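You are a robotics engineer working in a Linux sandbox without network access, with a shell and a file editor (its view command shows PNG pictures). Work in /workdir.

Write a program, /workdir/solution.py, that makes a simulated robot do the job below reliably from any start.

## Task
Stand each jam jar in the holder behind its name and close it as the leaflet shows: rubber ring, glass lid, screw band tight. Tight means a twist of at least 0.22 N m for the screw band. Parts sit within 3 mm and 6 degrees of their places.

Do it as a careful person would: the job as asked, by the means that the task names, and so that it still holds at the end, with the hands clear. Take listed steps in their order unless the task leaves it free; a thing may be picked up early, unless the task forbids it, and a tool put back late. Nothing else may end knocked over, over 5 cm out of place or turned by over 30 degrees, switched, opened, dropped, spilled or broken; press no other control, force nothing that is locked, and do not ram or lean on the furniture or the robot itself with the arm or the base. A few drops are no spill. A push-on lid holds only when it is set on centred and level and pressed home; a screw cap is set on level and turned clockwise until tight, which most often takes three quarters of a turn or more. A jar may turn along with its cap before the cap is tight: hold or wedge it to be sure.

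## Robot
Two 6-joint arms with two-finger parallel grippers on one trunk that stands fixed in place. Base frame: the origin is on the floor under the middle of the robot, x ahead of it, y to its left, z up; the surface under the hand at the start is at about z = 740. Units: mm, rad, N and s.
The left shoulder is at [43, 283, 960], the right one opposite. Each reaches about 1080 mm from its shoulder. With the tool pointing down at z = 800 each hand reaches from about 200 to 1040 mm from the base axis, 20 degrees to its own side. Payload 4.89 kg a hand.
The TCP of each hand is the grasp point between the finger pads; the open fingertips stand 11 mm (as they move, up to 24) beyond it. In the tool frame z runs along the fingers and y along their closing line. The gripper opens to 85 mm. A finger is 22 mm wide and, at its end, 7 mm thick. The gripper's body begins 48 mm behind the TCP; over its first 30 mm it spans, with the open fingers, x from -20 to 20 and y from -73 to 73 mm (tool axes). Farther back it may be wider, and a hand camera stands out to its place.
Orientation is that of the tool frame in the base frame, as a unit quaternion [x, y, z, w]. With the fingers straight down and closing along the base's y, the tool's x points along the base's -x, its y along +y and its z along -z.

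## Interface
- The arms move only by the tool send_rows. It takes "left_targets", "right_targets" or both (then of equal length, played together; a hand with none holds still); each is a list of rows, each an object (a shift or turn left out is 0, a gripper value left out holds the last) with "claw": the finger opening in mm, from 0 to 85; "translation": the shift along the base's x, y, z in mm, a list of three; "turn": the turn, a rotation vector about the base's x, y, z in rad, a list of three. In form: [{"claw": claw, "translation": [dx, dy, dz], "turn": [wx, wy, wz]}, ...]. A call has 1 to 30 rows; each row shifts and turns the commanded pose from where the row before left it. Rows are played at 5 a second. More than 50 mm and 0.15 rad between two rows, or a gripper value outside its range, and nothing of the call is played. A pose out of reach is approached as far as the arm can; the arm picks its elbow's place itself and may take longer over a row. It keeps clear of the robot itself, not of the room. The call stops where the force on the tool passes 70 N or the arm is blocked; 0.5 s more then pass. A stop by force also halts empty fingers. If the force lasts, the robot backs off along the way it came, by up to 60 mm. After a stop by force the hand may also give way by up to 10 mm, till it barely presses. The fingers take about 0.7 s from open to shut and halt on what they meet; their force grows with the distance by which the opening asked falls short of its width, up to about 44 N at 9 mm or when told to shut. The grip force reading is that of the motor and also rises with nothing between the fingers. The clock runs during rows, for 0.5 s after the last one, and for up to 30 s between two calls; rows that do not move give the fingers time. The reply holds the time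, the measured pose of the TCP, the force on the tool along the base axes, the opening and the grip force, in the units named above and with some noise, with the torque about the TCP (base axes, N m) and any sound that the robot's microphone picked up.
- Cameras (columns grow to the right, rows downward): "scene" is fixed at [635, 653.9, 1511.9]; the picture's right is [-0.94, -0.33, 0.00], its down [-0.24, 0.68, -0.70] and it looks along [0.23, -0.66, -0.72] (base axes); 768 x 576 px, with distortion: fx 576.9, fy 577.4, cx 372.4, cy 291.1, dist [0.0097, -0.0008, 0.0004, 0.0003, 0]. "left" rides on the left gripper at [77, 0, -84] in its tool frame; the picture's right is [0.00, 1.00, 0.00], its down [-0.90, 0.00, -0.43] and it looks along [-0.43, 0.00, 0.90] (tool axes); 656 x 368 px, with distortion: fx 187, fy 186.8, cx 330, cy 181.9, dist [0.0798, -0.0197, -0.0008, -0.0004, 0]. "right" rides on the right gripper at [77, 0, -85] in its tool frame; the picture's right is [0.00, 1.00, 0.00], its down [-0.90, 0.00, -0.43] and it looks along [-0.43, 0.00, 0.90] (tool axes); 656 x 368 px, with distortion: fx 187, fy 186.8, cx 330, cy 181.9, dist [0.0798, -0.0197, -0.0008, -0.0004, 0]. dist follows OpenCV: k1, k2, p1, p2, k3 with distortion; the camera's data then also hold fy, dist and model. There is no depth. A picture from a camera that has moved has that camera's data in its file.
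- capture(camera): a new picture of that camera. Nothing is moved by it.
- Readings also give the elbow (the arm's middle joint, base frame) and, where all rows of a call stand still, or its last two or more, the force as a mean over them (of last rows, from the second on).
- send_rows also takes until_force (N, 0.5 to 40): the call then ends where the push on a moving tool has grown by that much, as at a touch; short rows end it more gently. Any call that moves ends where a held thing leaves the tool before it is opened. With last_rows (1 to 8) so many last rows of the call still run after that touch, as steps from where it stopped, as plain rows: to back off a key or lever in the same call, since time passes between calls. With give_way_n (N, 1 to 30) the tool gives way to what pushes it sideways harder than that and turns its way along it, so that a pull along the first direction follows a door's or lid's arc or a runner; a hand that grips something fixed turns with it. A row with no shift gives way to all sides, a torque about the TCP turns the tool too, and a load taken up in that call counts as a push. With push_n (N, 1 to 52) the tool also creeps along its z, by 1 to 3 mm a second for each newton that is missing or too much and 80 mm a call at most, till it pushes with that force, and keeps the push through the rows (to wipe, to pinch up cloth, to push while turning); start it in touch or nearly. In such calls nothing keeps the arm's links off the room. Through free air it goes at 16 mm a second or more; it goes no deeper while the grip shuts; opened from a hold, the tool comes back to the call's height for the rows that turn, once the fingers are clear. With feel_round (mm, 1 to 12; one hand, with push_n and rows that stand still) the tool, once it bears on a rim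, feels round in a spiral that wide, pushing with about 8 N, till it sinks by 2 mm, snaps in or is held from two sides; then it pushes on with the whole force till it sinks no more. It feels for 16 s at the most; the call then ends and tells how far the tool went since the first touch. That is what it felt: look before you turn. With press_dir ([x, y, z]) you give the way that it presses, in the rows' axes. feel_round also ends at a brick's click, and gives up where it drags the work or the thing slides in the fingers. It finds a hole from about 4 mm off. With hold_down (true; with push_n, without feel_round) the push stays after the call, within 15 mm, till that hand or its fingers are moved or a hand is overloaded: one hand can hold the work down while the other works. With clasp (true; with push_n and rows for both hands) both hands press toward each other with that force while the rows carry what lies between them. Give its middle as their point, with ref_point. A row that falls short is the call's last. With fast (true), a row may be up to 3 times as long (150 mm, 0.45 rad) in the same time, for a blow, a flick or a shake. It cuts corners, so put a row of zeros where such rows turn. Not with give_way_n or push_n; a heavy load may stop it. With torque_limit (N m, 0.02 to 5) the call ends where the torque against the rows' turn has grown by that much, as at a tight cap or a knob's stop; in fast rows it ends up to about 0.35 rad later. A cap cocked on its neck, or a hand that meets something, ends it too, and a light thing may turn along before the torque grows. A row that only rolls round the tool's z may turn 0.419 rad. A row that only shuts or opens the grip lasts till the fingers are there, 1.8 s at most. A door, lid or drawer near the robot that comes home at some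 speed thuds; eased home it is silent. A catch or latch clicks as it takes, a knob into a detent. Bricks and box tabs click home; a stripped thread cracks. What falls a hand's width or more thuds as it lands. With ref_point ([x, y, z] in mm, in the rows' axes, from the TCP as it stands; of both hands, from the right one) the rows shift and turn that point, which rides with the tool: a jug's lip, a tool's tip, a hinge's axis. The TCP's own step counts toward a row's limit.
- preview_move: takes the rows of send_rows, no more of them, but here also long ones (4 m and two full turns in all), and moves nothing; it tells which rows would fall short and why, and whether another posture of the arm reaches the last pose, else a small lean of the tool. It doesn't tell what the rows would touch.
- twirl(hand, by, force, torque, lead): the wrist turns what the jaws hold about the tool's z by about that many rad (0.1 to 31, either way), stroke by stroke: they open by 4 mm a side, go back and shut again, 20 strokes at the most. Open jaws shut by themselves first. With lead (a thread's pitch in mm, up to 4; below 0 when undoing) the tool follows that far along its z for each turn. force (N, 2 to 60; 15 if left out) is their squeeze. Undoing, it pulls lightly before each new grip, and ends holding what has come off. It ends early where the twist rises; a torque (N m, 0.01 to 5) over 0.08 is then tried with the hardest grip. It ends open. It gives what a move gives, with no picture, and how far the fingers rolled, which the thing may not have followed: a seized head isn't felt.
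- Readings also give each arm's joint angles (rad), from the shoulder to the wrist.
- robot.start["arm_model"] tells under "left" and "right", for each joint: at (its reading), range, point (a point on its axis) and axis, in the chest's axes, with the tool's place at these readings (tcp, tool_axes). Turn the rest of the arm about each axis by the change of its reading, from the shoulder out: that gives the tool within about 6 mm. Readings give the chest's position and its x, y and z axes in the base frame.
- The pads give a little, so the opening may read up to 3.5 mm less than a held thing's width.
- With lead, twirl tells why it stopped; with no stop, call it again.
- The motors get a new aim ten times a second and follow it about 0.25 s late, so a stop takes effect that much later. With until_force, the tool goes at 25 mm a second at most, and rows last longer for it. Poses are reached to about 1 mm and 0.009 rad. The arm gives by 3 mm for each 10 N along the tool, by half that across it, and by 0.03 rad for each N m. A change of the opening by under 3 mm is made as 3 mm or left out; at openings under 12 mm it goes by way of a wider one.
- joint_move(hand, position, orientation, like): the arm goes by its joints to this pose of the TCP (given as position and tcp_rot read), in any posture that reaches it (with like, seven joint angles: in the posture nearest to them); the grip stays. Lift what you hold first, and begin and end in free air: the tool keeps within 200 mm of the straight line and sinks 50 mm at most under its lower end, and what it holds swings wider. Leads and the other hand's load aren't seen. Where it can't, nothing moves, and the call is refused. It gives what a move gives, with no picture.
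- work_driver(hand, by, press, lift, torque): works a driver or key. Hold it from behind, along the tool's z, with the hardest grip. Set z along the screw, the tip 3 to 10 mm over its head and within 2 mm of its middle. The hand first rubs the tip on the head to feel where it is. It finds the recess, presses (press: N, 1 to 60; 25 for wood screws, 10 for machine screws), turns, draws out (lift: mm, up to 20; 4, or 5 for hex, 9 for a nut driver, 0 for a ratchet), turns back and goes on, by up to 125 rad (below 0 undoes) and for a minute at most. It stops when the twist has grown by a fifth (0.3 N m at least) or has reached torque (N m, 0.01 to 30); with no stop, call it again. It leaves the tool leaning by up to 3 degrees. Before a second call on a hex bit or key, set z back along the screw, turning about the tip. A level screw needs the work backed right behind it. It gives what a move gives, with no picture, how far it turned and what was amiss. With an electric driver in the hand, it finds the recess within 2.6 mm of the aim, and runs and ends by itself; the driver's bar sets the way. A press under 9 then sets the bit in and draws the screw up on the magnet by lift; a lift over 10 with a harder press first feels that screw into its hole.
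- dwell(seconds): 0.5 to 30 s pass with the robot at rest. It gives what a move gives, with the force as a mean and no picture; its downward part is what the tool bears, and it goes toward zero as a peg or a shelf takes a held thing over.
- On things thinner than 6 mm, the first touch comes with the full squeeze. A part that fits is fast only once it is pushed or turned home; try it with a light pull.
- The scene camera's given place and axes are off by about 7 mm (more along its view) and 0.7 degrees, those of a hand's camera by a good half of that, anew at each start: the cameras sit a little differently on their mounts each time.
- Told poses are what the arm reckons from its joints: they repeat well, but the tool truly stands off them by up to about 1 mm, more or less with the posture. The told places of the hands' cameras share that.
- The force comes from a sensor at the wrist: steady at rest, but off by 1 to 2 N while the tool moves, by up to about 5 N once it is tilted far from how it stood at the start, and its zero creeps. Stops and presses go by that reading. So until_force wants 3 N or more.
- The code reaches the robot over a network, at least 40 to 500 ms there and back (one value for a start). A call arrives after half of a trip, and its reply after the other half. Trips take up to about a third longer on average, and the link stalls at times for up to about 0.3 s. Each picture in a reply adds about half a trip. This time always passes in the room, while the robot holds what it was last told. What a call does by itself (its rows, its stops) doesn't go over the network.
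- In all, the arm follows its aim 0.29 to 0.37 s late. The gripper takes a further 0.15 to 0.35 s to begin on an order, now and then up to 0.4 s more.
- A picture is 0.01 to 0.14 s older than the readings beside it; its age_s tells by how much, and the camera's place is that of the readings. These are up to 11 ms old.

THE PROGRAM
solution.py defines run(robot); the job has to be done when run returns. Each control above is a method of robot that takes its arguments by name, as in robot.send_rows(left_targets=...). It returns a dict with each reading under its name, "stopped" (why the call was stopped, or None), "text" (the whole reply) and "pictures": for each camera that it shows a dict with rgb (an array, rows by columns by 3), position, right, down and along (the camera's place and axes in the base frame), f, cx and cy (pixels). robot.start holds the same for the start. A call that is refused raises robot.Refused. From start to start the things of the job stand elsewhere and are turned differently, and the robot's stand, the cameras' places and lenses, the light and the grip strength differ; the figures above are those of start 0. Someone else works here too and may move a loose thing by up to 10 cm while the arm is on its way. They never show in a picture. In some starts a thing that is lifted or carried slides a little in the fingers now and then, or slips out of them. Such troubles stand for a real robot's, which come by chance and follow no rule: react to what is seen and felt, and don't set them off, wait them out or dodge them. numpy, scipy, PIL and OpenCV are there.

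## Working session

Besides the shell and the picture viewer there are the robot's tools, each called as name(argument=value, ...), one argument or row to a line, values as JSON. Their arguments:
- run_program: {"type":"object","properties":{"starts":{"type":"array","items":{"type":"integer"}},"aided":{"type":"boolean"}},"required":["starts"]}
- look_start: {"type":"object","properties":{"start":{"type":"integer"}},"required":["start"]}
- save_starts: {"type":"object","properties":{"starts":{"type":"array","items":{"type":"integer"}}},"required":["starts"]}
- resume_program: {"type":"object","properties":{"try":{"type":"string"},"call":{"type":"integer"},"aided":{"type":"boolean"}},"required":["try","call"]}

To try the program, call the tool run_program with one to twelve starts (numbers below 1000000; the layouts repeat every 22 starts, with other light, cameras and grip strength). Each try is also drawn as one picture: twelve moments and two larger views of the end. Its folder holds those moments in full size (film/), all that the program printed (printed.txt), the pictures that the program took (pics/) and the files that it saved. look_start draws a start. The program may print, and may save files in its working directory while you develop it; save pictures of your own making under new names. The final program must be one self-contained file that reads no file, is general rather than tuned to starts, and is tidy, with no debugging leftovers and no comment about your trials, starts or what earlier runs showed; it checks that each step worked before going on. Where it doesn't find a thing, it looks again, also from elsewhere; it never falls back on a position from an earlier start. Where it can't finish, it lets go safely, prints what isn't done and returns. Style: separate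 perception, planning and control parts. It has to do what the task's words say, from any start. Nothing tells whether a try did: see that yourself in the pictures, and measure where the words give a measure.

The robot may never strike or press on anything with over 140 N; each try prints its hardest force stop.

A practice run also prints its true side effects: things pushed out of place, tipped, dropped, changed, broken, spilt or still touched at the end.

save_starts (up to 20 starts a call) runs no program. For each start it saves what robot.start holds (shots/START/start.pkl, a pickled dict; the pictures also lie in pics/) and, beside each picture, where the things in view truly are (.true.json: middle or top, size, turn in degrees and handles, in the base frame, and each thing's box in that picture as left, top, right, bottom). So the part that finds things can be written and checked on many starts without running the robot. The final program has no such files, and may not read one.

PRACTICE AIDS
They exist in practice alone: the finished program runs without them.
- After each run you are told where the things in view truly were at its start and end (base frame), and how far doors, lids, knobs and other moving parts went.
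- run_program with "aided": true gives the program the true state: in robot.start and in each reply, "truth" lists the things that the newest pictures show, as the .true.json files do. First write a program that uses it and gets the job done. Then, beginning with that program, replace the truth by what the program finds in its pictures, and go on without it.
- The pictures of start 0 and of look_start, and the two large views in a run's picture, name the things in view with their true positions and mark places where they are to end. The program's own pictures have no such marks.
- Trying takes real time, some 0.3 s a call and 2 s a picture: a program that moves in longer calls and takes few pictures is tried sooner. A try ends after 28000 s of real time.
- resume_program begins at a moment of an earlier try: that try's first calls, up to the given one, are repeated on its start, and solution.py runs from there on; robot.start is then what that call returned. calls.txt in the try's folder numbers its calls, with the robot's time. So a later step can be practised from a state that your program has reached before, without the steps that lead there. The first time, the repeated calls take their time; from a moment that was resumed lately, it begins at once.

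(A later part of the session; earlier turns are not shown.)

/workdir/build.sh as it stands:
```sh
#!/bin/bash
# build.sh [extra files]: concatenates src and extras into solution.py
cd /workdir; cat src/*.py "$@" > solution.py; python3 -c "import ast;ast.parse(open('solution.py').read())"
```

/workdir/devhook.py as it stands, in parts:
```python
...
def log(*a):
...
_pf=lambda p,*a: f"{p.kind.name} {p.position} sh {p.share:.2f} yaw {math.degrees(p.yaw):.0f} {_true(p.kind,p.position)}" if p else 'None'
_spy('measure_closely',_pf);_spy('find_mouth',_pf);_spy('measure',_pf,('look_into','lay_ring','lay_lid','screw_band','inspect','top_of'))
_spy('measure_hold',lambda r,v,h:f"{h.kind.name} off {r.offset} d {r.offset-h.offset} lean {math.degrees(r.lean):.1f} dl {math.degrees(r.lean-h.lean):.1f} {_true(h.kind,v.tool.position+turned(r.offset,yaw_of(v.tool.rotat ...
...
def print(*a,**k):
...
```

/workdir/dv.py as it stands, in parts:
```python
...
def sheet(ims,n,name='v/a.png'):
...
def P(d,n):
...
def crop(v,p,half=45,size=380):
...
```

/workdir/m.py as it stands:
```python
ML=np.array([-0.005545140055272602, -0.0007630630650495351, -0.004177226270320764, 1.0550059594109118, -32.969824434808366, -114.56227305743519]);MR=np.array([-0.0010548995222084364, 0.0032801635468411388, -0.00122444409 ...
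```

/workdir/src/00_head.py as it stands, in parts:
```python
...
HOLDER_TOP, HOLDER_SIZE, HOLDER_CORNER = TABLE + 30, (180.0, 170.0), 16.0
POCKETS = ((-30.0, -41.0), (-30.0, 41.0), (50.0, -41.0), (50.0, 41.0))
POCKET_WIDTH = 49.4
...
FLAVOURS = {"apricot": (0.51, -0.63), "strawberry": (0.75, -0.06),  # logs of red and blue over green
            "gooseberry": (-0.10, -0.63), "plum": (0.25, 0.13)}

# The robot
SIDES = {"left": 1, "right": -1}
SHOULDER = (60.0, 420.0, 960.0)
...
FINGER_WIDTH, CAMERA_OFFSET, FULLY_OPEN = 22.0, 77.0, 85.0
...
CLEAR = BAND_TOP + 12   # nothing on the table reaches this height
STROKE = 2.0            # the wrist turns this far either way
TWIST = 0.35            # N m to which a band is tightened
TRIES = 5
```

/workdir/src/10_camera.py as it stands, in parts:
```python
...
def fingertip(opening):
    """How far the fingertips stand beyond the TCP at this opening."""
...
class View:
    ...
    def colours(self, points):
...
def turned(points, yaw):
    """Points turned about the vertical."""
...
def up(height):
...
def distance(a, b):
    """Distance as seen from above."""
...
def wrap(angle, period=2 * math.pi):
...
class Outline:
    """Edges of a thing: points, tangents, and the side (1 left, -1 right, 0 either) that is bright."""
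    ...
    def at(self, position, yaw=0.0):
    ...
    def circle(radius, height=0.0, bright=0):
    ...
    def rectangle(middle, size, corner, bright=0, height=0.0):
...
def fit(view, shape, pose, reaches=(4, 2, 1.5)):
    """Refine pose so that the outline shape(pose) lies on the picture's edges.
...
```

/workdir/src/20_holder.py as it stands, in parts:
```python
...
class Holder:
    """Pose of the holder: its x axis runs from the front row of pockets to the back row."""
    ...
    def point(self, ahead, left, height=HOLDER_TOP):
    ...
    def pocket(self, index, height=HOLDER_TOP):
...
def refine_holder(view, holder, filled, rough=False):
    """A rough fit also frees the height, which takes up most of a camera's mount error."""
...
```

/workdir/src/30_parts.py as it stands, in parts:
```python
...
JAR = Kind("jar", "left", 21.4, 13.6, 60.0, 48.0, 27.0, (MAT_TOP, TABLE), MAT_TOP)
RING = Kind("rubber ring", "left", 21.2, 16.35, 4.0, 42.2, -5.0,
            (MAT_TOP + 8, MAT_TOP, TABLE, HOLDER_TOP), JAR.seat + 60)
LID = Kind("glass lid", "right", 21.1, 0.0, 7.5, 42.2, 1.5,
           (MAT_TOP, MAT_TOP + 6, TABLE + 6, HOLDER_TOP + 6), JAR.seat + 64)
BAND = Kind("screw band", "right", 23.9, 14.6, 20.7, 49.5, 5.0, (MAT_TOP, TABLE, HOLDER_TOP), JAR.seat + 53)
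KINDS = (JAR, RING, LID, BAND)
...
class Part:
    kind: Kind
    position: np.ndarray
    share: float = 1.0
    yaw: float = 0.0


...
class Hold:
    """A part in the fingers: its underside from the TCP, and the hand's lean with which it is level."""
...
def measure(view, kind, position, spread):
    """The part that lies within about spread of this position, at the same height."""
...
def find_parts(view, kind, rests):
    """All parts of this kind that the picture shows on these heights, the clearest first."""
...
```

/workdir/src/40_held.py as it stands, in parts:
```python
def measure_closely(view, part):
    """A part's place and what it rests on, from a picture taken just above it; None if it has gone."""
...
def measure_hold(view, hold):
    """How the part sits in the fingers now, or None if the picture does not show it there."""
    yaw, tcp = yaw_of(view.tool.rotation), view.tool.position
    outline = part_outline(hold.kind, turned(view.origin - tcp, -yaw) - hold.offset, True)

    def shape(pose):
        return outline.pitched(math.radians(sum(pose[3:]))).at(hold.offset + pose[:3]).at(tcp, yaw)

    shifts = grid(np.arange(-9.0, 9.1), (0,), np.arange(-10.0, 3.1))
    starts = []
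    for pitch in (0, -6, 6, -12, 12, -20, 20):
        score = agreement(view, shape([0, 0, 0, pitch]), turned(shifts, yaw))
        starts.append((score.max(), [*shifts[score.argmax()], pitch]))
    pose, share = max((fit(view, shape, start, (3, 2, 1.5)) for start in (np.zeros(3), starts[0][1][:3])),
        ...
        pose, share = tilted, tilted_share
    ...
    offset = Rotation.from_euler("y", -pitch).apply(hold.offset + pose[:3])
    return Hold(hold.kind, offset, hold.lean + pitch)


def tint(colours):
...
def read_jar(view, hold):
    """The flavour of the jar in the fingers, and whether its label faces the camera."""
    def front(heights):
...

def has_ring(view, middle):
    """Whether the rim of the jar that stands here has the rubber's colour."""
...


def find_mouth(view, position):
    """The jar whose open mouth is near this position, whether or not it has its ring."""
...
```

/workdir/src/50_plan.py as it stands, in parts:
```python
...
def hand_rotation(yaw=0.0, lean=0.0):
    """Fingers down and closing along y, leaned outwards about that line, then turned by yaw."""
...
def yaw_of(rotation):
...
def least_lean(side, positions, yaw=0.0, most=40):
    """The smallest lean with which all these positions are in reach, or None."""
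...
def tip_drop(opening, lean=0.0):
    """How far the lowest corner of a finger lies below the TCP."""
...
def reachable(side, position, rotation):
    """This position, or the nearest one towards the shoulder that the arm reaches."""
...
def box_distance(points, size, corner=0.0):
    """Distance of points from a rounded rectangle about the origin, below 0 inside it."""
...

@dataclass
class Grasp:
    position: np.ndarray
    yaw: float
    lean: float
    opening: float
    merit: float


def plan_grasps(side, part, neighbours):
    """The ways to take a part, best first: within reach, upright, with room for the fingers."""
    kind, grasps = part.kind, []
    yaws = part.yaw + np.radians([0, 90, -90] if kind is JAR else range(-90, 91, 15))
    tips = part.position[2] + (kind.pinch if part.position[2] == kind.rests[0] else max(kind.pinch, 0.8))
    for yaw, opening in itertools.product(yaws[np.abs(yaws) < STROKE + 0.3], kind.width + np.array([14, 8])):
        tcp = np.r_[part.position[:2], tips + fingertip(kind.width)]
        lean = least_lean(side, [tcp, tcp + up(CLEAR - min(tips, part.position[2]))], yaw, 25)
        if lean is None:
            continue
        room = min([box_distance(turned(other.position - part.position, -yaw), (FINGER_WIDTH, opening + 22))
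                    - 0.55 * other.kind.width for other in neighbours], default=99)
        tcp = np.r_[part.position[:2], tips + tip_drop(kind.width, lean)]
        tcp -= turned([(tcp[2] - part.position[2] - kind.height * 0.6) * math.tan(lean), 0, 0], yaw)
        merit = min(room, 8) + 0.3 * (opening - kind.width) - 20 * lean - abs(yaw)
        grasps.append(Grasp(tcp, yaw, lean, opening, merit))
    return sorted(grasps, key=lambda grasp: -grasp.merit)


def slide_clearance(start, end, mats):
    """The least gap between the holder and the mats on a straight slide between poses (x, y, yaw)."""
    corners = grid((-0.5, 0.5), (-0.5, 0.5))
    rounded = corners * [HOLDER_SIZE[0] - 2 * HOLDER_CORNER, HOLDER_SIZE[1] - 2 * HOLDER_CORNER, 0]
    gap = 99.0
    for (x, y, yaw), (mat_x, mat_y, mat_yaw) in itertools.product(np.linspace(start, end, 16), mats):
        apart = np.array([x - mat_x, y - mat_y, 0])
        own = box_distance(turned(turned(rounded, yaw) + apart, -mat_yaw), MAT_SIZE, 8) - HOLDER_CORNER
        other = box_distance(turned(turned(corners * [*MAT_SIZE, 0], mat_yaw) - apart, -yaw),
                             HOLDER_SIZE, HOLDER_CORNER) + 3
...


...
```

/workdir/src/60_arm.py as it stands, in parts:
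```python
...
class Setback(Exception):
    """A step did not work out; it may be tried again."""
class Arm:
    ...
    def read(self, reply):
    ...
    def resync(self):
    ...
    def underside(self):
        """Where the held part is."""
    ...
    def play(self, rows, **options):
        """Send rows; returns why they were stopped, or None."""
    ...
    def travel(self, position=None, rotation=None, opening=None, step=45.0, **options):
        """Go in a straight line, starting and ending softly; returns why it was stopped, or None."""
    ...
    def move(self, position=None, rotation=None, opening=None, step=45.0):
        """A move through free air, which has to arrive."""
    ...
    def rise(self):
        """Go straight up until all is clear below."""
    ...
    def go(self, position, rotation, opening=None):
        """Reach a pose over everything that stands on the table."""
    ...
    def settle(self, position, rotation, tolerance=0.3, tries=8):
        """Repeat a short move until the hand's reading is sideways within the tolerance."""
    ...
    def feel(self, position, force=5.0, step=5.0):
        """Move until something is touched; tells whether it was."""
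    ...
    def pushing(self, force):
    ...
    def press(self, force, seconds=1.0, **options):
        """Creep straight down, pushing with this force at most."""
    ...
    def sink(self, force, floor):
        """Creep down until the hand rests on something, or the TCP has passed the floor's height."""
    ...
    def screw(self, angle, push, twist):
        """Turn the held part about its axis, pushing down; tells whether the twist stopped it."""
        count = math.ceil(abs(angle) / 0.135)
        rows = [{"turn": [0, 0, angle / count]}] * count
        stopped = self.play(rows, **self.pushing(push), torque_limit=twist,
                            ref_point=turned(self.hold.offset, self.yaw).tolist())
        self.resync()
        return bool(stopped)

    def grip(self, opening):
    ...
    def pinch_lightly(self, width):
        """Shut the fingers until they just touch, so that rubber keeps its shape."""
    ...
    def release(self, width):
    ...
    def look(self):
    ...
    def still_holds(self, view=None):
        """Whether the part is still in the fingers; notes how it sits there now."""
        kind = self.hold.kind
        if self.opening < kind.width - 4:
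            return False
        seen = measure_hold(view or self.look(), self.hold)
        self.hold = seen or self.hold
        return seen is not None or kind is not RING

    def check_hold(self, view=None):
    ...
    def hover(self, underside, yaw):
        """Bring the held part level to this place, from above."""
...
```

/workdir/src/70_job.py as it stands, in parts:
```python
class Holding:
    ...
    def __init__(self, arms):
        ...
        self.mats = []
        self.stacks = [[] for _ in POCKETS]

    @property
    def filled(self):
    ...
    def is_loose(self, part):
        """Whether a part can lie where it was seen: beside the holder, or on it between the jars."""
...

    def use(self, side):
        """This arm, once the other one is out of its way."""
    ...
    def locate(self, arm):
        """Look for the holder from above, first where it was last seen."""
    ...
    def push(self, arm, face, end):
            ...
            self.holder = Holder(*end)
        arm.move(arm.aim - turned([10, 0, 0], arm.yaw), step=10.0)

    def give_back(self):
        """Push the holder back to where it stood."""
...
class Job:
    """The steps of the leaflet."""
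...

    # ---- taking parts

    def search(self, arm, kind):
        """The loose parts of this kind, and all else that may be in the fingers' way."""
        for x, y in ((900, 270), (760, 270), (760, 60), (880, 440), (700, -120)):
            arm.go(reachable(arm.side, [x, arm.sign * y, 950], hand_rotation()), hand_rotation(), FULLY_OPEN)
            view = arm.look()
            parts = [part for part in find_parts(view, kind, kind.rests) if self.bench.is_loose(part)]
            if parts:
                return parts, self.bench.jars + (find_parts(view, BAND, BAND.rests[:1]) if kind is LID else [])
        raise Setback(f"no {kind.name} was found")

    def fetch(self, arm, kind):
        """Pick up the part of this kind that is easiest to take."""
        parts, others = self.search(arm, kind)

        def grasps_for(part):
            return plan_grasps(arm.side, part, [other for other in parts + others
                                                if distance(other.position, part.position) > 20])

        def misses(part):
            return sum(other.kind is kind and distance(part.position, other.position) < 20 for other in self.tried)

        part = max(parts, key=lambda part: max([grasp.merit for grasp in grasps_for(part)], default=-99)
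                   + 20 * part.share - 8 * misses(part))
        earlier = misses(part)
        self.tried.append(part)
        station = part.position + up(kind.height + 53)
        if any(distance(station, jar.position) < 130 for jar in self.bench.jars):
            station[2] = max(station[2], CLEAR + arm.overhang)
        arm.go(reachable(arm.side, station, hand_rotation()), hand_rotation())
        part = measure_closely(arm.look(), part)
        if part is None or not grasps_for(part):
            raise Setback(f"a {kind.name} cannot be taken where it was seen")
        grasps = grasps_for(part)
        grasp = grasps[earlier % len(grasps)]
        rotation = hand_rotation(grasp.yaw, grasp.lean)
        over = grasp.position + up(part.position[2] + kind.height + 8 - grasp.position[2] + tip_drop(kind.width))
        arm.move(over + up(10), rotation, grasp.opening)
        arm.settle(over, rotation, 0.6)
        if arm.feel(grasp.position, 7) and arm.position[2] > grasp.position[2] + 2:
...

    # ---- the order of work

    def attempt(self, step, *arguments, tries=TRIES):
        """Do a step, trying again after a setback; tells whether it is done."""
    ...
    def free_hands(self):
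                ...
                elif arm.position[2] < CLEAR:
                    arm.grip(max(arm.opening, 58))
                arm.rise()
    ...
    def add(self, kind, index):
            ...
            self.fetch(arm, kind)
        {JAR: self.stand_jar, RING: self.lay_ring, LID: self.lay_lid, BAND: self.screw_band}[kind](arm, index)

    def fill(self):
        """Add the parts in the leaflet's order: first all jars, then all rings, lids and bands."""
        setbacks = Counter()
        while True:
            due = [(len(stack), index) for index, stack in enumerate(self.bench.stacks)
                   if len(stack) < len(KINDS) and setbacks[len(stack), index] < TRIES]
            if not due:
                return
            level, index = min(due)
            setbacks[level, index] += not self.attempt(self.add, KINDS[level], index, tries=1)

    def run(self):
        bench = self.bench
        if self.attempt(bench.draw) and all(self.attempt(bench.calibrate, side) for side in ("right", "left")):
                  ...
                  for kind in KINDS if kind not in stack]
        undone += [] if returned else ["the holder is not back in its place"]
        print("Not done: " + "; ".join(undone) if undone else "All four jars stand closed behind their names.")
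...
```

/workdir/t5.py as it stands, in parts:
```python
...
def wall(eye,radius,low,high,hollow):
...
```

```bash
cd /workdir; df -h . | tail -1; free -m | head -2; python3 t11.py 025_start0 | grep ring | cut -c1-150; cat > t10.py <<'E'
from dv import *
ims=[]
for n in (248,251,252,267,270,278,302,313):
    try: v=P('025_start0',n)
    except Exception: print('no',n);continue
    ims.append(crop(v,v.tool.position+[0,0,-18],65,380) if n not in(278,313) else cv2.resize(v.rgb[::-1,::-1][:,144:512],(380,380)))
sheet(ims,4)
E
python3 t10.py
```

```text
/dev/vda        252G  2.4G   79G   3% /
               total        used        free      shared  buff/cache   available
Mem:            3984         352        3203          13         653        3631
188 ring 0 a0 0.87 best 0.87 [ 0.1 -0.   0.7] 0.99 | [ 0.1 -0.   0.7] 0.99 | [ 0.5 -0.   0.2 -0.8] 0.99
191 ring 0 a0 0.91 best 0.91 [ 0.3 -0.1  0.3] 0.99 | [ 0.4 -0.1  0.3] 0.99 | [ 0.5 -0.1  0.1 -0.4] 0.97
219 ring 0 a0 0.86 best 0.86 [-0.4 -0.1  0.7] 0.97 | [-0.4 -0.1  0.7] 0.97 | [-0.2 -0.1  0.4 -0.3] 0.98
222 ring 0 a0 0.88 best 0.88 [ 0.4 -0.1 -0.4] 0.99 | [ 0.4 -0.1 -0.4] 0.99 | [ 0.5 -0.1 -0.7 -0.4] 0.97
248 ring 0 a0 0.89 best 0.89 [0.3 0.  1. ] 0.98 | [0.3 0.  1. ] 0.98 | [ 0.4  0.   0.8 -0.4] 0.98
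267 ring 1 a0 0.87 best 0.87 [0.6 0.  0.2] 0.98 | [0.6 0.  0.2] 0.98 | [ 0.8  0.  -0.  -0.5] 0.98
270 ring 1 a0 0.93 best 0.93 [ 0.3  0.  -0.1] 0.97 | [ 0.3  0.  -0.1] 0.97 | [ 0.5 -0.  -0.4 -0.7] 0.99
no 313Traceback (most recent call last):
  File "/workdir/t11.py", line 8, in <module>
    k,t=min(((k,t) for k,w in ((JAR,'jam jar'),(RING,'ring'),(LID,'lid'),(BAND,'band')) for t in tr(v,w)),key=lambda kt:np.linalg.norm(np.array(kt[1]['centre'])-v.tool.position+up(20)))
        ~~~^^^^^^^^^^^^^^^^^^^^^^^^^^^^^^^^^^^^^^^^^^^^^^^^^^^^^^^^^^^^^^^^^^^^^^^^^^^^^^^^^^^^^^^^^^^^^^^^^^^^^^^^^^^^^^^^^^^^^^^^^^^^^^^^^^^^^^^^^^^^^^^^^^^^^^^^^^^^^^^^^^^^^^^^^^^^^^
ValueError: min() iterable argument is empty
```

View /workdir/v/a.png

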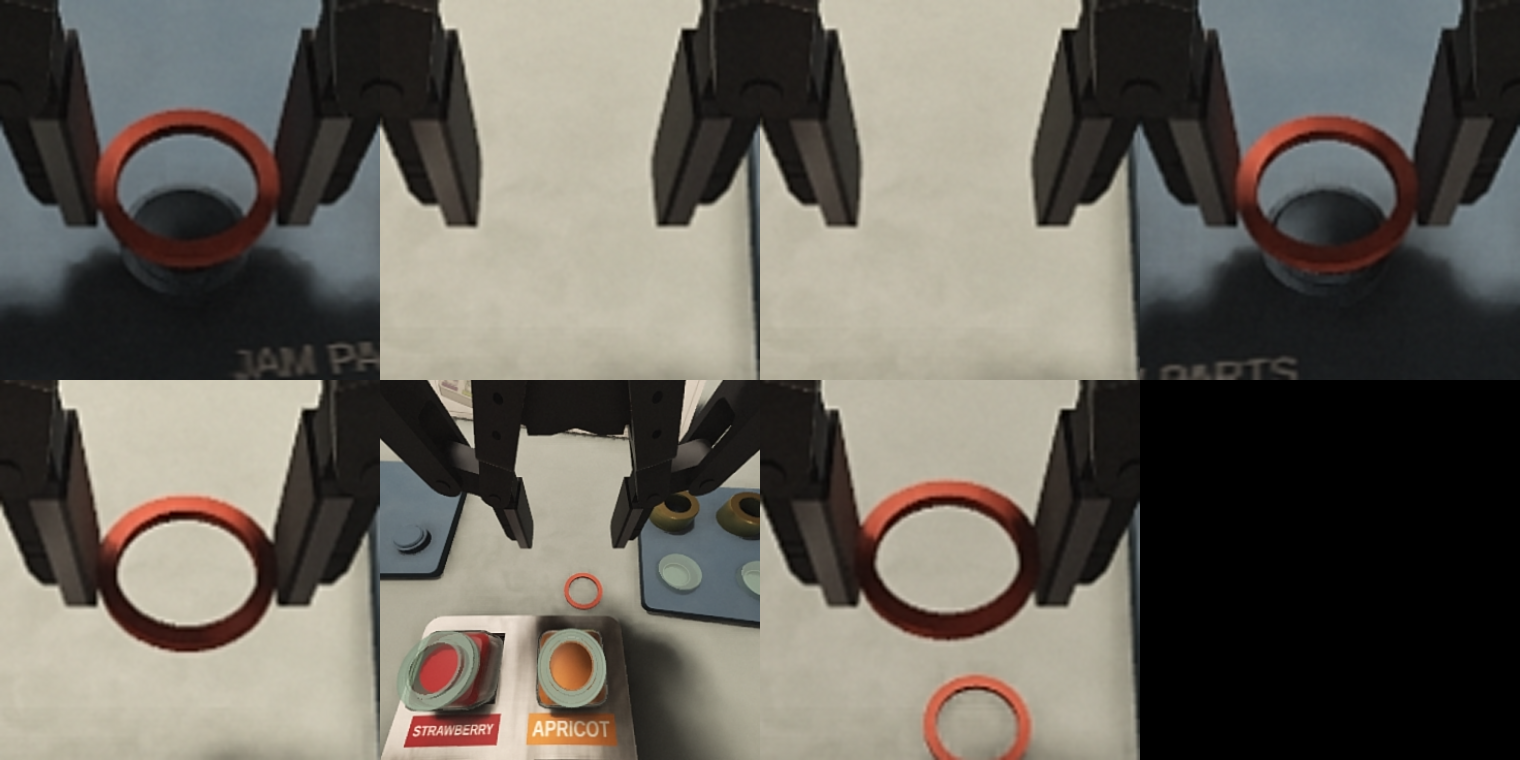

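```bash
cd /workdir
cat > t12.py <<'E'
from dv import *
import re,collections
R=collections.defaultdict(list)
for d in sys.argv[1:]:
  H=None
  for n in sorted(int(re.findall(r'p(\d+)\.pkl',f)[0]) for f in glob.glob(f'runs/{d}/p*.pkl')):
    v=P(d,n)
    if 'look_into' not in v.r['by'][1]: continue
    near=[t for t in v.truth if distance(t['centre'],v.origin)<12 and 780<t['centre'][2]<822]
    J=[t for t in near if 'jam jar' in t['name']]
    if not J: continue
    lv='band' if any('band' in t['name'] for t in near) else 'lid' if any('lid' in t['name'] for t in near) else 'ring' if any('ring' in t['name'] for t in near) else 'jar'
    c=np.array(J[0]['centre'][:2])
    face=tint(v.colours(Outline.circle(19,818).points+[*c,0]));core=tint(v.colours(Outline.circle(6,812).points+[*c,0]))
    R[lv,'face'].append(face);R[lv if lv in('lid','band') else J[0]['name'][:4],'core'].append(core)
for k in sorted(R,key=lambda k:k[::-1]): a=np.array(R[k]);print(k,len(a),a.min(0),a.max(0))
E
python3 t12.py 024_start1 025_start0 025_start2 025_start13
```

```text
('apri', 'core') 15 [ 0.37 -0.62] [ 0.56 -0.34]
('band', 'core') 12 [-0.12 -0.15] [-0.07 -0.07]
('goos', 'core') 16 [-0.12 -0.73] [-0.02 -0.43]
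('lid', 'core') 32 [-0.13 -0.16] [-0.06 -0.06]
('plum', 'core') 16 [0.13 0.04] [0.37 0.27]
('stra', 'core') 15 [ 0.48 -0.09] [ 0.94 -0.03]
('band', 'face') 12 [ 0.17 -0.55] [ 0.24 -0.32]
('jar', 'face') 30 [-0.12 -0.16] [-0.04 -0.05]
('lid', 'face') 32 [-0.14 -0.51] [ 0.25 -0.07]
('ring', 'face') 32 [ 0.71 -0.33] [ 0.97 -0.2 ]
```

```bash
cd /workdir; python3 - <<'E'
def sub(f,a,b):
    s=open(f).read(); assert s.count(a)==1,(f,a,s.count(a)); open(f,'w').write(s.replace(a,b))
sub('src/00_head.py','''            "gooseberry": (-0.10, -0.63), "plum": (0.25, 0.13)}
''','''            "gooseberry": (-0.10, -0.63), "plum": (0.25, 0.13)}
GLASS = (-0.09, -0.11)
RING_WALL = 7.0         # between the fingers, with one of them inside the ring
''')
sub('src/00_head.py','TRIES = 5','TRIES = 6')
f='src/30_parts.py'
sub(f,'''    kind: Kind
    offset: np.ndarray
    lean: float
''','''    kind: Kind
    offset: np.ndarray
    lean: float
    width: float
''')
f='src/40_held.py'
sub(f,'return Hold(hold.kind, offset, hold.lean + pitch)','return Hold(hold.kind, offset, hold.lean + pitch, hold.width)')
s=open(f).read();i=s.index('def has_ring(');j=s.index('def find_mouth(')
s=s[:i]+s[j:]
s=s.rstrip()+'''


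def has_ring(view, jar):
    """Whether rubber shows on this jar's rim. A rim that is white with glare tells nothing against it."""
    colours = view.colours(Outline.circle(19.0, JAR.height + RING.height).points + jar.position) + 4
    return np.percentile(colours[:, 0] / colours[:, 1], 88) > 1.3 or np.median(colours.min(1)) > 220


def find_top(view, middle, kind, flavour):
    """The topmost part in a pocket: of this kind, or one below if that has gone. None if none is seen."""
    core = tint(view.colours(Outline.circle(6.0).points + [*middle, RING.seat]))
    if kind in (LID, BAND) and np.linalg.norm(core - GLASS) < np.linalg.norm(core - FLAVOURS[flavour]):
        top = measure(view, kind, np.r_[middle, kind.seat], 3)
    else:
        top = find_mouth(view, np.r_[middle, JAR.seat])
        if kind is not JAR and has_ring(view, top):
            top.kind = RING
    return top if top.share > 0.5 and distance(top.position, middle) < 4 else None


def pocket_is_empty(view, holder, index):
    rim = Outline.rectangle((0, 0), (POCKET_WIDTH, POCKET_WIDTH), 2, -1).at(holder.pocket(index), holder.yaw)
    return fit(view, lambda shift: rim.at([*shift, 0]), (0, 0), (2, 1.5))[1] > 0.7
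'''
open(f,'w').write(s)

f='src/50_plan.py'
s=open(f).read();i=s.index('@dataclass\nclass Grasp');j=s.index('def slide_clearance')
s=s[:i]+'''@dataclass
class Grasp:
    position: np.ndarray
    yaw: float
    lean: float
    opening: float
    width: float
    merit: float


def plan_grasps(side, part, neighbours):
    """The ways to take a part, best first: within reach, upright, with room for the fingers.

    A ring that lies flat leaves no room for the fingers to reach below it, and is taken by its wall.
    """
    kind, grasps, usual = part.kind, [], part.position[2] == part.kind.rests[0]
    yaws = part.yaw + np.radians([0, 90, -90] if kind is JAR else range(-90, 91, 15))
    tips = part.position[2] + (kind.pinch if usual else max(kind.pinch, 0.3))
    if kind is RING and not usual:
        width, ways = RING_WALL, [(-kind.hole, 24), (kind.hole, 24)]
    else:
        width, ways = kind.width, [(0, kind.width + 14), (0, kind.width + 8)]
    for yaw, (aside, opening) in itertools.product(yaws[np.abs(yaws) < STROKE + 0.3], ways):
        tcp = np.r_[part.position[:2], tips + fingertip(width)] + turned([0, aside, 0], yaw)
        lean = least_lean(side, [tcp, tcp + up(CLEAR - min(tips, part.position[2]))], yaw, 25)
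        if lean is None:
            continue
        room = min([box_distance(turned(other.position - tcp, -yaw), (FINGER_WIDTH, opening + 22))
                    - 0.55 * other.kind.width for other in neighbours], default=99)
        tcp[2] = tips + tip_drop(width, lean)
        tcp -= turned([(tcp[2] - part.position[2] - kind.height * 0.6) * math.tan(lean), 0, 0], yaw)
        merit = min(room, 8) + 0.3 * (opening - width) - 20 * lean - abs(yaw)
        grasps.append(Grasp(tcp, yaw, lean, opening, width, merit))
    return sorted(grasps, key=lambda grasp: -grasp.merit)


'''+s[j:]
open(f,'w').write(s)

f='src/60_arm.py'
sub(f,'''        stopped = self.play(rows, **self.pushing(push), torque_limit=twist,
                            ref_point=turned(self.hold.offset, self.yaw).tolist())
        self.resync()
        return bool(stopped)
''','''        axis = turned(self.hold.offset, self.yaw) if self.hold else np.zeros(3)
        stopped = self.play(rows, **self.pushing(push), torque_limit=twist, ref_point=axis.tolist())
        self.resync()
        return "torque" in (stopped or "")
''')
sub(f,'''Turn the held part about its axis''','''Turn what the fingers grip about its axis''')
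sub(f,'''        kind = self.hold.kind
        if self.opening < kind.width - 4:
            return False
        seen = measure_hold(view or self.look(), self.hold)
        self.hold = seen or self.hold
        return seen is not None or kind is not RING
''','''        if self.opening < self.hold.width - 4:
            return False
        seen = measure_hold(view or self.look(), self.hold)
        self.hold = seen or self.hold
        return seen is not None or self.hold.kind is not RING
''')

f='src/70_job.py'
s=open(f).read().replace('Holding','Bench');open(f,'w').write(s)
sub(f,'''        arm.move(arm.aim - turned([10, 0, 0], arm.yaw), step=10.0)
''','''        arm.travel(arm.aim - turned([16, 0, 0], arm.yaw), step=10.0)
''')
sub(f,'''    def give_back(self):''','''    def sweep(self, arm):
        """Run the shut fingers through the gaps between the jars, to push off what has fallen there."""
        self.locate(arm)
        for start, end, turn in (((-103, 0), (105, 0), math.pi / 2), ((10, -98), (10, 100), 0.0)):
            start, end = (self.holder.point(*point, HOLDER_TOP + 2 + fingertip(0)) for point in (start, end))
            arm.go(np.r_[start[:2], CLEAR + 27], hand_rotation(self.holder.yaw + arm.sign * turn), 0)
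            if not arm.feel(start):
                arm.feel(end, 6)
            arm.rise()

    def give_back(self):''')
s=open(f).read();i=s.index('    # ---- taking parts');j=s.index('    # ---- the order of work')
s=s[:i]+'''    # ---- taking parts

    def search(self, arm, kind):
        """The loose parts of this kind, and all else that may be in the fingers' way."""
        for x, y in ((900, 270), (760, 270), (760, 60), (880, 440), (700, -120)):
            arm.go(reachable(arm.side, [x, arm.sign * y, 950], hand_rotation()), hand_rotation(), FULLY_OPEN)
            view = arm.look()
            parts = [part for part in find_parts(view, kind, kind.rests) if self.bench.is_loose(part)]
            if parts:
                return parts, self.bench.jars + (find_parts(view, BAND, BAND.rests[:1]) if kind is LID else [])
        if kind is not JAR:
            self.bench.sweep(arm)
        raise Setback(f"no {kind.name} was found")

    def choose(self, arm, kind):
        """The part of this kind that is easiest to take, measured from close by, and a grasp for it."""
        parts, others = self.search(arm, kind)

        def grasps_for(part):
            return plan_grasps(arm.side, part, [other for other in parts + others
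                                                if distance(other.position, part.position) > 20])

        def misses(part):
            return sum(other.kind is kind and distance(part.position, other.position) < 20
                       for other in self.tried)

        part = max(parts, key=lambda part: max([grasp.merit for grasp in grasps_for(part)], default=-99)
                   + 20 * part.share - 8 * misses(part))
        earlier = misses(part)
        self.tried.append(part)
        station = part.position + up(kind.height + 53)
        if any(distance(station, jar.position) < 130 for jar in self.bench.jars):
            station[2] = max(station[2], CLEAR + arm.overhang)
        arm.go(reachable(arm.side, station, hand_rotation()), hand_rotation())
        part = measure_closely(arm.look(), part)
        grasps = grasps_for(part) if part else []
        if not grasps:
            raise Setback(f"a {kind.name} cannot be taken where it was seen")
        return part, grasps[earlier % len(grasps)]

    def fetch(self, arm, kind):
        """Pick up a part of this kind."""
        part, grasp = self.choose(arm, kind)
        rotation, lightly = hand_rotation(grasp.yaw, grasp.lean), grasp.width == RING.width and kind is RING
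        over = np.r_[grasp.position[:2], part.position[2] + kind.height + 8 + tip_drop(grasp.width)]
        arm.move(np.r_[over[:2], max(arm.aim[2] - 15, over[2])], rotation, grasp.opening)
        if arm.aim[2] > over[2] + 15 and arm.feel(over, 7):
            raise Setback(f"the fingers met something above a {kind.name}")
        arm.settle(over, rotation, 0.6)
        if arm.feel(grasp.position, 7) and arm.position[2] > grasp.position[2] + 2:
            raise Setback(f"the fingers met something beside a {kind.name}")
        if lightly:
            arm.pinch_lightly(grasp.width)
        else:
            arm.grip(max(grasp.width - 8, 0))
        if abs(arm.opening - grasp.width) > 3.5:
            raise Setback(f"the fingers did not close on a {kind.name}")
        offset = turned(part.position - arm.position, -grasp.yaw)
        offset[1] *= grasp.width < kind.width
        arm.hold, self.origin = Hold(kind, offset, grasp.lean, grasp.width), grasp
        arm.move(arm.aim + up(24), step=4.0 if lightly else 12.0)
        arm.check_hold()
        if lightly and arm.hold.offset[2] < offset[2] - 1.8:
            raise Setback(f"a {kind.name} slid in the fingers")

    def put_back(self, arm):
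        """Set down what is held where it was taken from."""
        held = arm.still_holds()
        if held or arm.hold.kind is RING:
            arm.go(self.origin.position + up(15), hand_rotation(self.origin.yaw, self.origin.lean))
        if held:
            arm.feel(self.origin.position, 4, 2)
        arm.release(arm.hold.width)

    # ---- setting parts in their places

    def look_into(self, arm, index, turn=0.0):
        """A picture from straight above a pocket and the middle of its jar, wherever the holder now is."""
        bench, stack = self.bench, self.bench.stacks[index]
        for _ in range(3):
            rotation = hand_rotation(bench.holder.yaw + turn, arm.hold.lean if arm.hold else 0)
            station = (bench.holder.pocket(index, CLEAR + arm.overhang)
                       + turned([CAMERA_OFFSET, 0, 0], yaw_of(rotation)))
            arm.go(reachable(arm.side, station, rotation), rotation)
            view, middle = arm.look(), bench.holder.pocket(index)[:2]
            if arm.hold:
                arm.check_hold(view)
            if not stack:
                holder, share = refine_holder(view, bench.holder, bench.filled)
                if share > 0.5 and distance(holder.pocket(index), middle) < 4:
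                    bench.holder = holder
                    return view, holder.pocket(index)[:2]
            elif top := find_top(view, middle, stack[-1], bench.names[index]):
                bench.confirm(index, KINDS.index(top.kind) + 1)
                return view, top.position[:2]
            elif pocket_is_empty(view, bench.holder, index):
                bench.confirm(index, 0)
            bench.locate(arm)
        raise Setback("the place for a part was not seen")

    def lower(self, arm, force, slack, search):
        """Lower the held part to its seat, feeling round for the way in if it stops short."""
        kind = arm.hold.kind
        floor = kind.seat - arm.hold.offset[2] - 4
        arm.sink(force, floor)
        if arm.underside[2] > kind.seat + slack:
            arm.press(force + 4, 2, feel_round=search)
            arm.sink(force, floor)
        if abs(arm.underside[2] - kind.seat) > 2.4:
            raise Setback(f"a {kind.name} did not go down to its seat")

    def leave(self, arm, index):
        """Let go of the held part, which now belongs to this pocket."""
        self.bench.stacks[index].append(arm.hold.kind)
        arm.release(arm.hold.width)

    def stand_jar(self, arm, _):
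        """Stand the held jar behind its name, its label to the front."""
        arm.rise()
        view = arm.look()
        arm.check_hold(view)
        flavour, label_ahead = read_jar(view, arm.hold)
        index, turn = self.bench.names.index(flavour), 0 if label_ahead else arm.sign * math.pi / 2
        if self.bench.stacks[index]:
            raise Setback(f"a second jar looks like {flavour}")
        _, middle = self.look_into(arm, index, turn)
        arm.hover(np.r_[middle, HOLDER_TOP + 3], self.bench.holder.yaw + turn)
        self.lower(arm, 5, 2.4, 3)
        self.leave(arm, index)
        self.look_into(arm, index)

    def lay_ring(self, arm, index):
        """Lay the held ring round the jar's mouth."""
        _, middle = self.look_into(arm, index)
        tips = -fingertip(arm.opening) - arm.hold.offset[2]
        arm.hover(np.r_[middle, RING.seat + max(5, 3 - tips)], arm.yaw)
        arm.sink(4, RING.seat - 2 + fingertip(arm.opening))
        if abs(arm.position[2] - fingertip(arm.opening) - RING.seat) > 4:
            raise Setback("the fingers did not meet the jar's rim")
        self.leave(arm, index)
        for _ in range(3):
            view, middle = self.look_into(arm, index)
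            ring = measure(view, RING, measure(view, RING, np.r_[middle, RING.seat], 12).position, 2)
            off = turned(ring.position - [*middle, RING.seat], -self.bench.holder.yaw)
            if np.linalg.norm(off) < 0.7:
                break
            self.centre_ring(arm, middle, off)

    def centre_ring(self, arm, middle, off):
        """Shut the fingers on the jar's neck, which lines up a ring that sticks out by this much."""
        rotation = hand_rotation(self.bench.holder.yaw + wrap(math.atan2(off[1], off[0]) + math.pi / 2, math.pi))
        position = np.r_[middle, RING.seat - 4 + fingertip(RING.width)]
        arm.move(np.r_[middle, arm.aim[2]], rotation, min(RING.width + 12 + 2 * np.linalg.norm(off), 78))
        arm.settle(position + up(14), rotation, 0.6)
        if not arm.feel(position):
            arm.grip(RING.width - 3)
            arm.release(RING.width)

    def lay_lid(self, arm, index):
        """Set the held lid with its plug into the jar's mouth."""
        _, middle = self.look_into(arm, index)
        arm.hover(np.r_[middle, LID.seat + 8], arm.yaw)
        self.lower(arm, 4, 1.0, 2.5)
        self.leave(arm, index)
        self.look_into(arm, index)

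    def start_band(self, arm, index):
        """Set the held band over the lid and turn it onto its thread."""
        _, middle = self.look_into(arm, index)
        arm.hover(np.r_[middle, LID.seat + LID.height + 3], STROKE)
        floor = BAND.seat - arm.hold.offset[2]
        arm.sink(4, floor)
        if arm.underside[2] > BAND.seat + 7:
            arm.press(8, 2, feel_round=2)
            arm.sink(4, floor)
        if not BAND.seat + 2 < arm.underside[2] < BAND.seat + 13:
            raise Setback("a band did not go over its lid")
        if arm.screw(-2 * STROKE, 4, TWIST) or arm.underside[2] > BAND.seat + 6.5:
            arm.screw(STROKE + 0.3 - arm.yaw, 1, 2 * TWIST)
            raise Setback("a band did not take its thread")
        self.leave(arm, index)

    def tighten(self, index):
        """Turn a band stroke by stroke until it resists with the full twist, twice over."""
        arm = self.bench.use(BAND.side)
        _, middle = self.look_into(arm, index)
        position, rotation = np.r_[middle, BAND.seat + 7 + fingertip(BAND.width)], hand_rotation(STROKE)
        arm.move(np.r_[middle, arm.aim[2]], rotation, BAND.width + 11)
        arm.settle(np.r_[middle, CLEAR + fingertip(arm.opening) - 5], rotation, 0.6)
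        if arm.feel(position):
            raise Setback("the fingers met something beside a band")
        for _ in range(5):
            arm.grip(BAND.width - 9)
            tight = arm.screw(-2 * STROKE, 4, TWIST) and arm.screw(-0.3, 4, TWIST)
            arm.release(BAND.width)
            if tight:
                self.bench.tight.add(index)
                return
            arm.settle(position, rotation, 0.6)
        raise Setback("a band did not get tight")

'''+s[j:]
open(f,'w').write(s)
sub(f,'''        self.stacks = [[] for _ in POCKETS]
''','''        self.stacks = [[] for _ in POCKETS]
        self.tight = set()
''')
sub(f,'''    def use(self, side):''','''    def confirm(self, index, count):
        """Take note that a pocket was seen to hold so many parts; a missing one is a setback."""
        stack = self.stacks[index]
        if count < len(stack):
            missing = stack[count]
            del stack[count:]
            self.tight.discard(index)
            raise Setback(f"the {missing.name} for {self.names[index]} is no longer in its place")

    def use(self, side):''')
sub(f,'''BAND: self.screw_band}''','''BAND: self.start_band}''')
s=open(f).read();i=s.index('    def fill(self)');j=s.index('    def run(self)')
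s=s[:i]+'''    def fill(self):
        """Add the parts in the leaflet's order: first all jars, then all rings, lids and bands."""
        setbacks = Counter()
        while True:
            due = [(len(stack), index) for index, stack in enumerate(self.bench.stacks)
                   if index not in self.bench.tight and setbacks[len(stack), index] < TRIES]
            if not due:
                return
            level, index = min(due, key=lambda item: item[0] % len(KINDS) if item[0] < len(KINDS) else 2.5)
            step = (self.add, KINDS[level], index) if level < len(KINDS) else (self.tighten, index)
            setbacks[level, index] += not self.attempt(*step, tries=1)

'''+s[j:]
s=s.replace('''            level, index = min(due, key=lambda item: item[0] % len(KINDS) if item[0] < len(KINDS) else 2.5)
''','''            level, index = max(due) if max(due)[0] == len(KINDS) else min(due)
''')
s=s.replace('''        undone += [] if returned''','''        undone += [f"{bench.names[index]}: band not tight" for index, stack in enumerate(bench.stacks)
                   if BAND in stack and index not in bench.tight]
        undone += [] if returned''')
s=s.replace('arm.grip(max(arm.opening, 58))','arm.grip(arm.opening + 11 if arm.squeeze > 2 else arm.opening)')
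open(f,'w').write(s)
E
sed -i "s/_spy('find_mouth',_pf);/_spy('find_top',_pf);_spy('pocket_is_empty',lambda r,*a:str(r));/; s/('look_into','lay_ring','lay_lid','screw_band','inspect','top_of')/('lay_ring',)/" devhook.py
cat > exp7.py <<'E'
def run(robot):
    J=Job(robot);b=J.bench;L=J.arms['left'];L.mount=ML;J.arms['right'].mount=MR
    b.holder=Holder(699.4,-4.6,0.);b.names=['gooseberry','plum','apricot','strawberry'];b.stacks=[[JAR] for _ in range(4)]
    J.attempt(J.add,RING,0);J.attempt(J.add,RING,1)
    for p in ([669.,0.,812],[712.,-40.,812]):
        J.attempt(J.fetch,L,RING);L.go(np.array(p)+up(28),hand_rotation());L.release(42);L.go(np.array([800,0,900.]),hand_rotation());L.look()
        log('= rings',[(t['centre'],t['tilt']) for t in robot.truth if 'ring' in t['name']])
    b.sweep(L);L.go(np.array([760,30,950.]),hand_rotation(),85);L.look()
    log('= rings',[(t['centre'],t['tilt']) for t in robot.truth if 'ring' in t['name']])
    J.attempt(J.add,RING,2,tries=3);J.attempt(J.add,RING,3,tries=3)
E
./build.sh m.py exp7.py devhook.py; sed -n '/def free_hands/,/def add/p' src/70_job.py
```

```text
    def free_hands(self):
        """Set down what is held and draw back."""
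        for arm in self.arms.values():
            try:
                if arm.hold:
                    self.put_back(arm)
                elif arm.position[2] < CLEAR:
                    arm.grip(arm.opening + 11 if arm.squeeze > 2 else arm.opening)
                arm.rise()
            except Setback as setback:
                print(f"Setback: {setback}.")

    def add(self, kind, index):
```

resume_program(
  try="021_start1",
  call=175,
  aided=true,
)

```text
start 1: the program ran to its end; ended at 772 s after 231 calls; force stops 0; side effects: none; picture: runs/026_start1/film.png
truly, at the start (base frame, mm): marble jar holder middle [906.0, 11.0, 755.0], turned -89.0 degrees; strawberry jam jar middle [935.0, 239.0, 783.0], turned -86.0 degrees; apricot jam jar middle [942.0, 159.0, 783.0], turned -86.0 degrees; plum jam jar middle [923.0, 398.0, 783.0], turned -86.0 degrees; gooseberry jam jar middle [929.0, 318.0, 783.0], turned -86.0 degrees; rubber ring middle [841.0, 392.0, 762.0], turned -86.0 degrees; rubber ring middle [848.0, 312.0, 762.0], turned -86.0 degrees; rubber ring middle [854.0, 232.0, 762.0], turned -86.0 degrees; rubber ring middle [860.0, 153.0, 762.0], turned -86.0 degrees; glass lid middle [795.0, -175.0, 753.0], turned -74.0 degrees; glass lid middle [816.0, -252.0, 753.0], turned -74.0 degrees; glass lid middle [838.0, -329.0, 753.0], turned -74.0 degrees; glass lid middle [860.0, -406.0, 753.0], turned -74.0 degrees; screw band middle [874.0, -153.0, 762.0], turned -164.0 degrees; screw band middle [895.0, -230.0, 762.0], turned -164.0 degrees; screw band middle [917.0, -307.0, 762.0], turned -164.0 degrees
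truly, at the end (base frame, mm): marble jar holder middle [699.0, -4.0, 755.0], turned -90.0 degrees; strawberry jam jar middle [749.0, 37.0, 783.0], turned -89.0 degrees; apricot jam jar middle [750.0, -45.0, 783.0], turned -90.0 degrees; plum jam jar middle [669.0, 37.0, 783.0], turned -90.0 degrees; gooseberry jam jar middle [670.0, -46.0, 783.0], turned -89.0 degrees; rubber ring middle [669.0, -45.0, 814.0], turned -86.0 degrees; rubber ring middle [749.0, 37.0, 814.0], turned -32.0 degrees; rubber ring middle [709.0, 6.0, 772.0], turned -88.0 degrees; rubber ring middle [668.0, 38.0, 814.0], turned -86.0 degrees; glass lid middle [795.0, -175.0, 753.0], turned -74.0 degrees; glass lid middle [816.0, -252.0, 753.0], turned -74.0 degrees; glass lid middle [838.0, -329.0, 753.0], turned -74.0 degrees; glass lid middle [860.0, -406.0, 753.0], turned -74.0 degrees; screw band middle [874.0, -153.0, 762.0], turned -164.0 degrees; screw band middle [895.0, -230.0, 762.0], turned -164.0 degrees; screw band middle [917.0, -307.0, 762.0], turned -164.0 degrees
Setback: no rubber ring was found.
Setback: no rubber ring was found.
Setback: the fingers met something above a rubber ring.
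Setback: a rubber ring cannot be taken where it was seen.
Setback: the fingers met something above a rubber ring.
```

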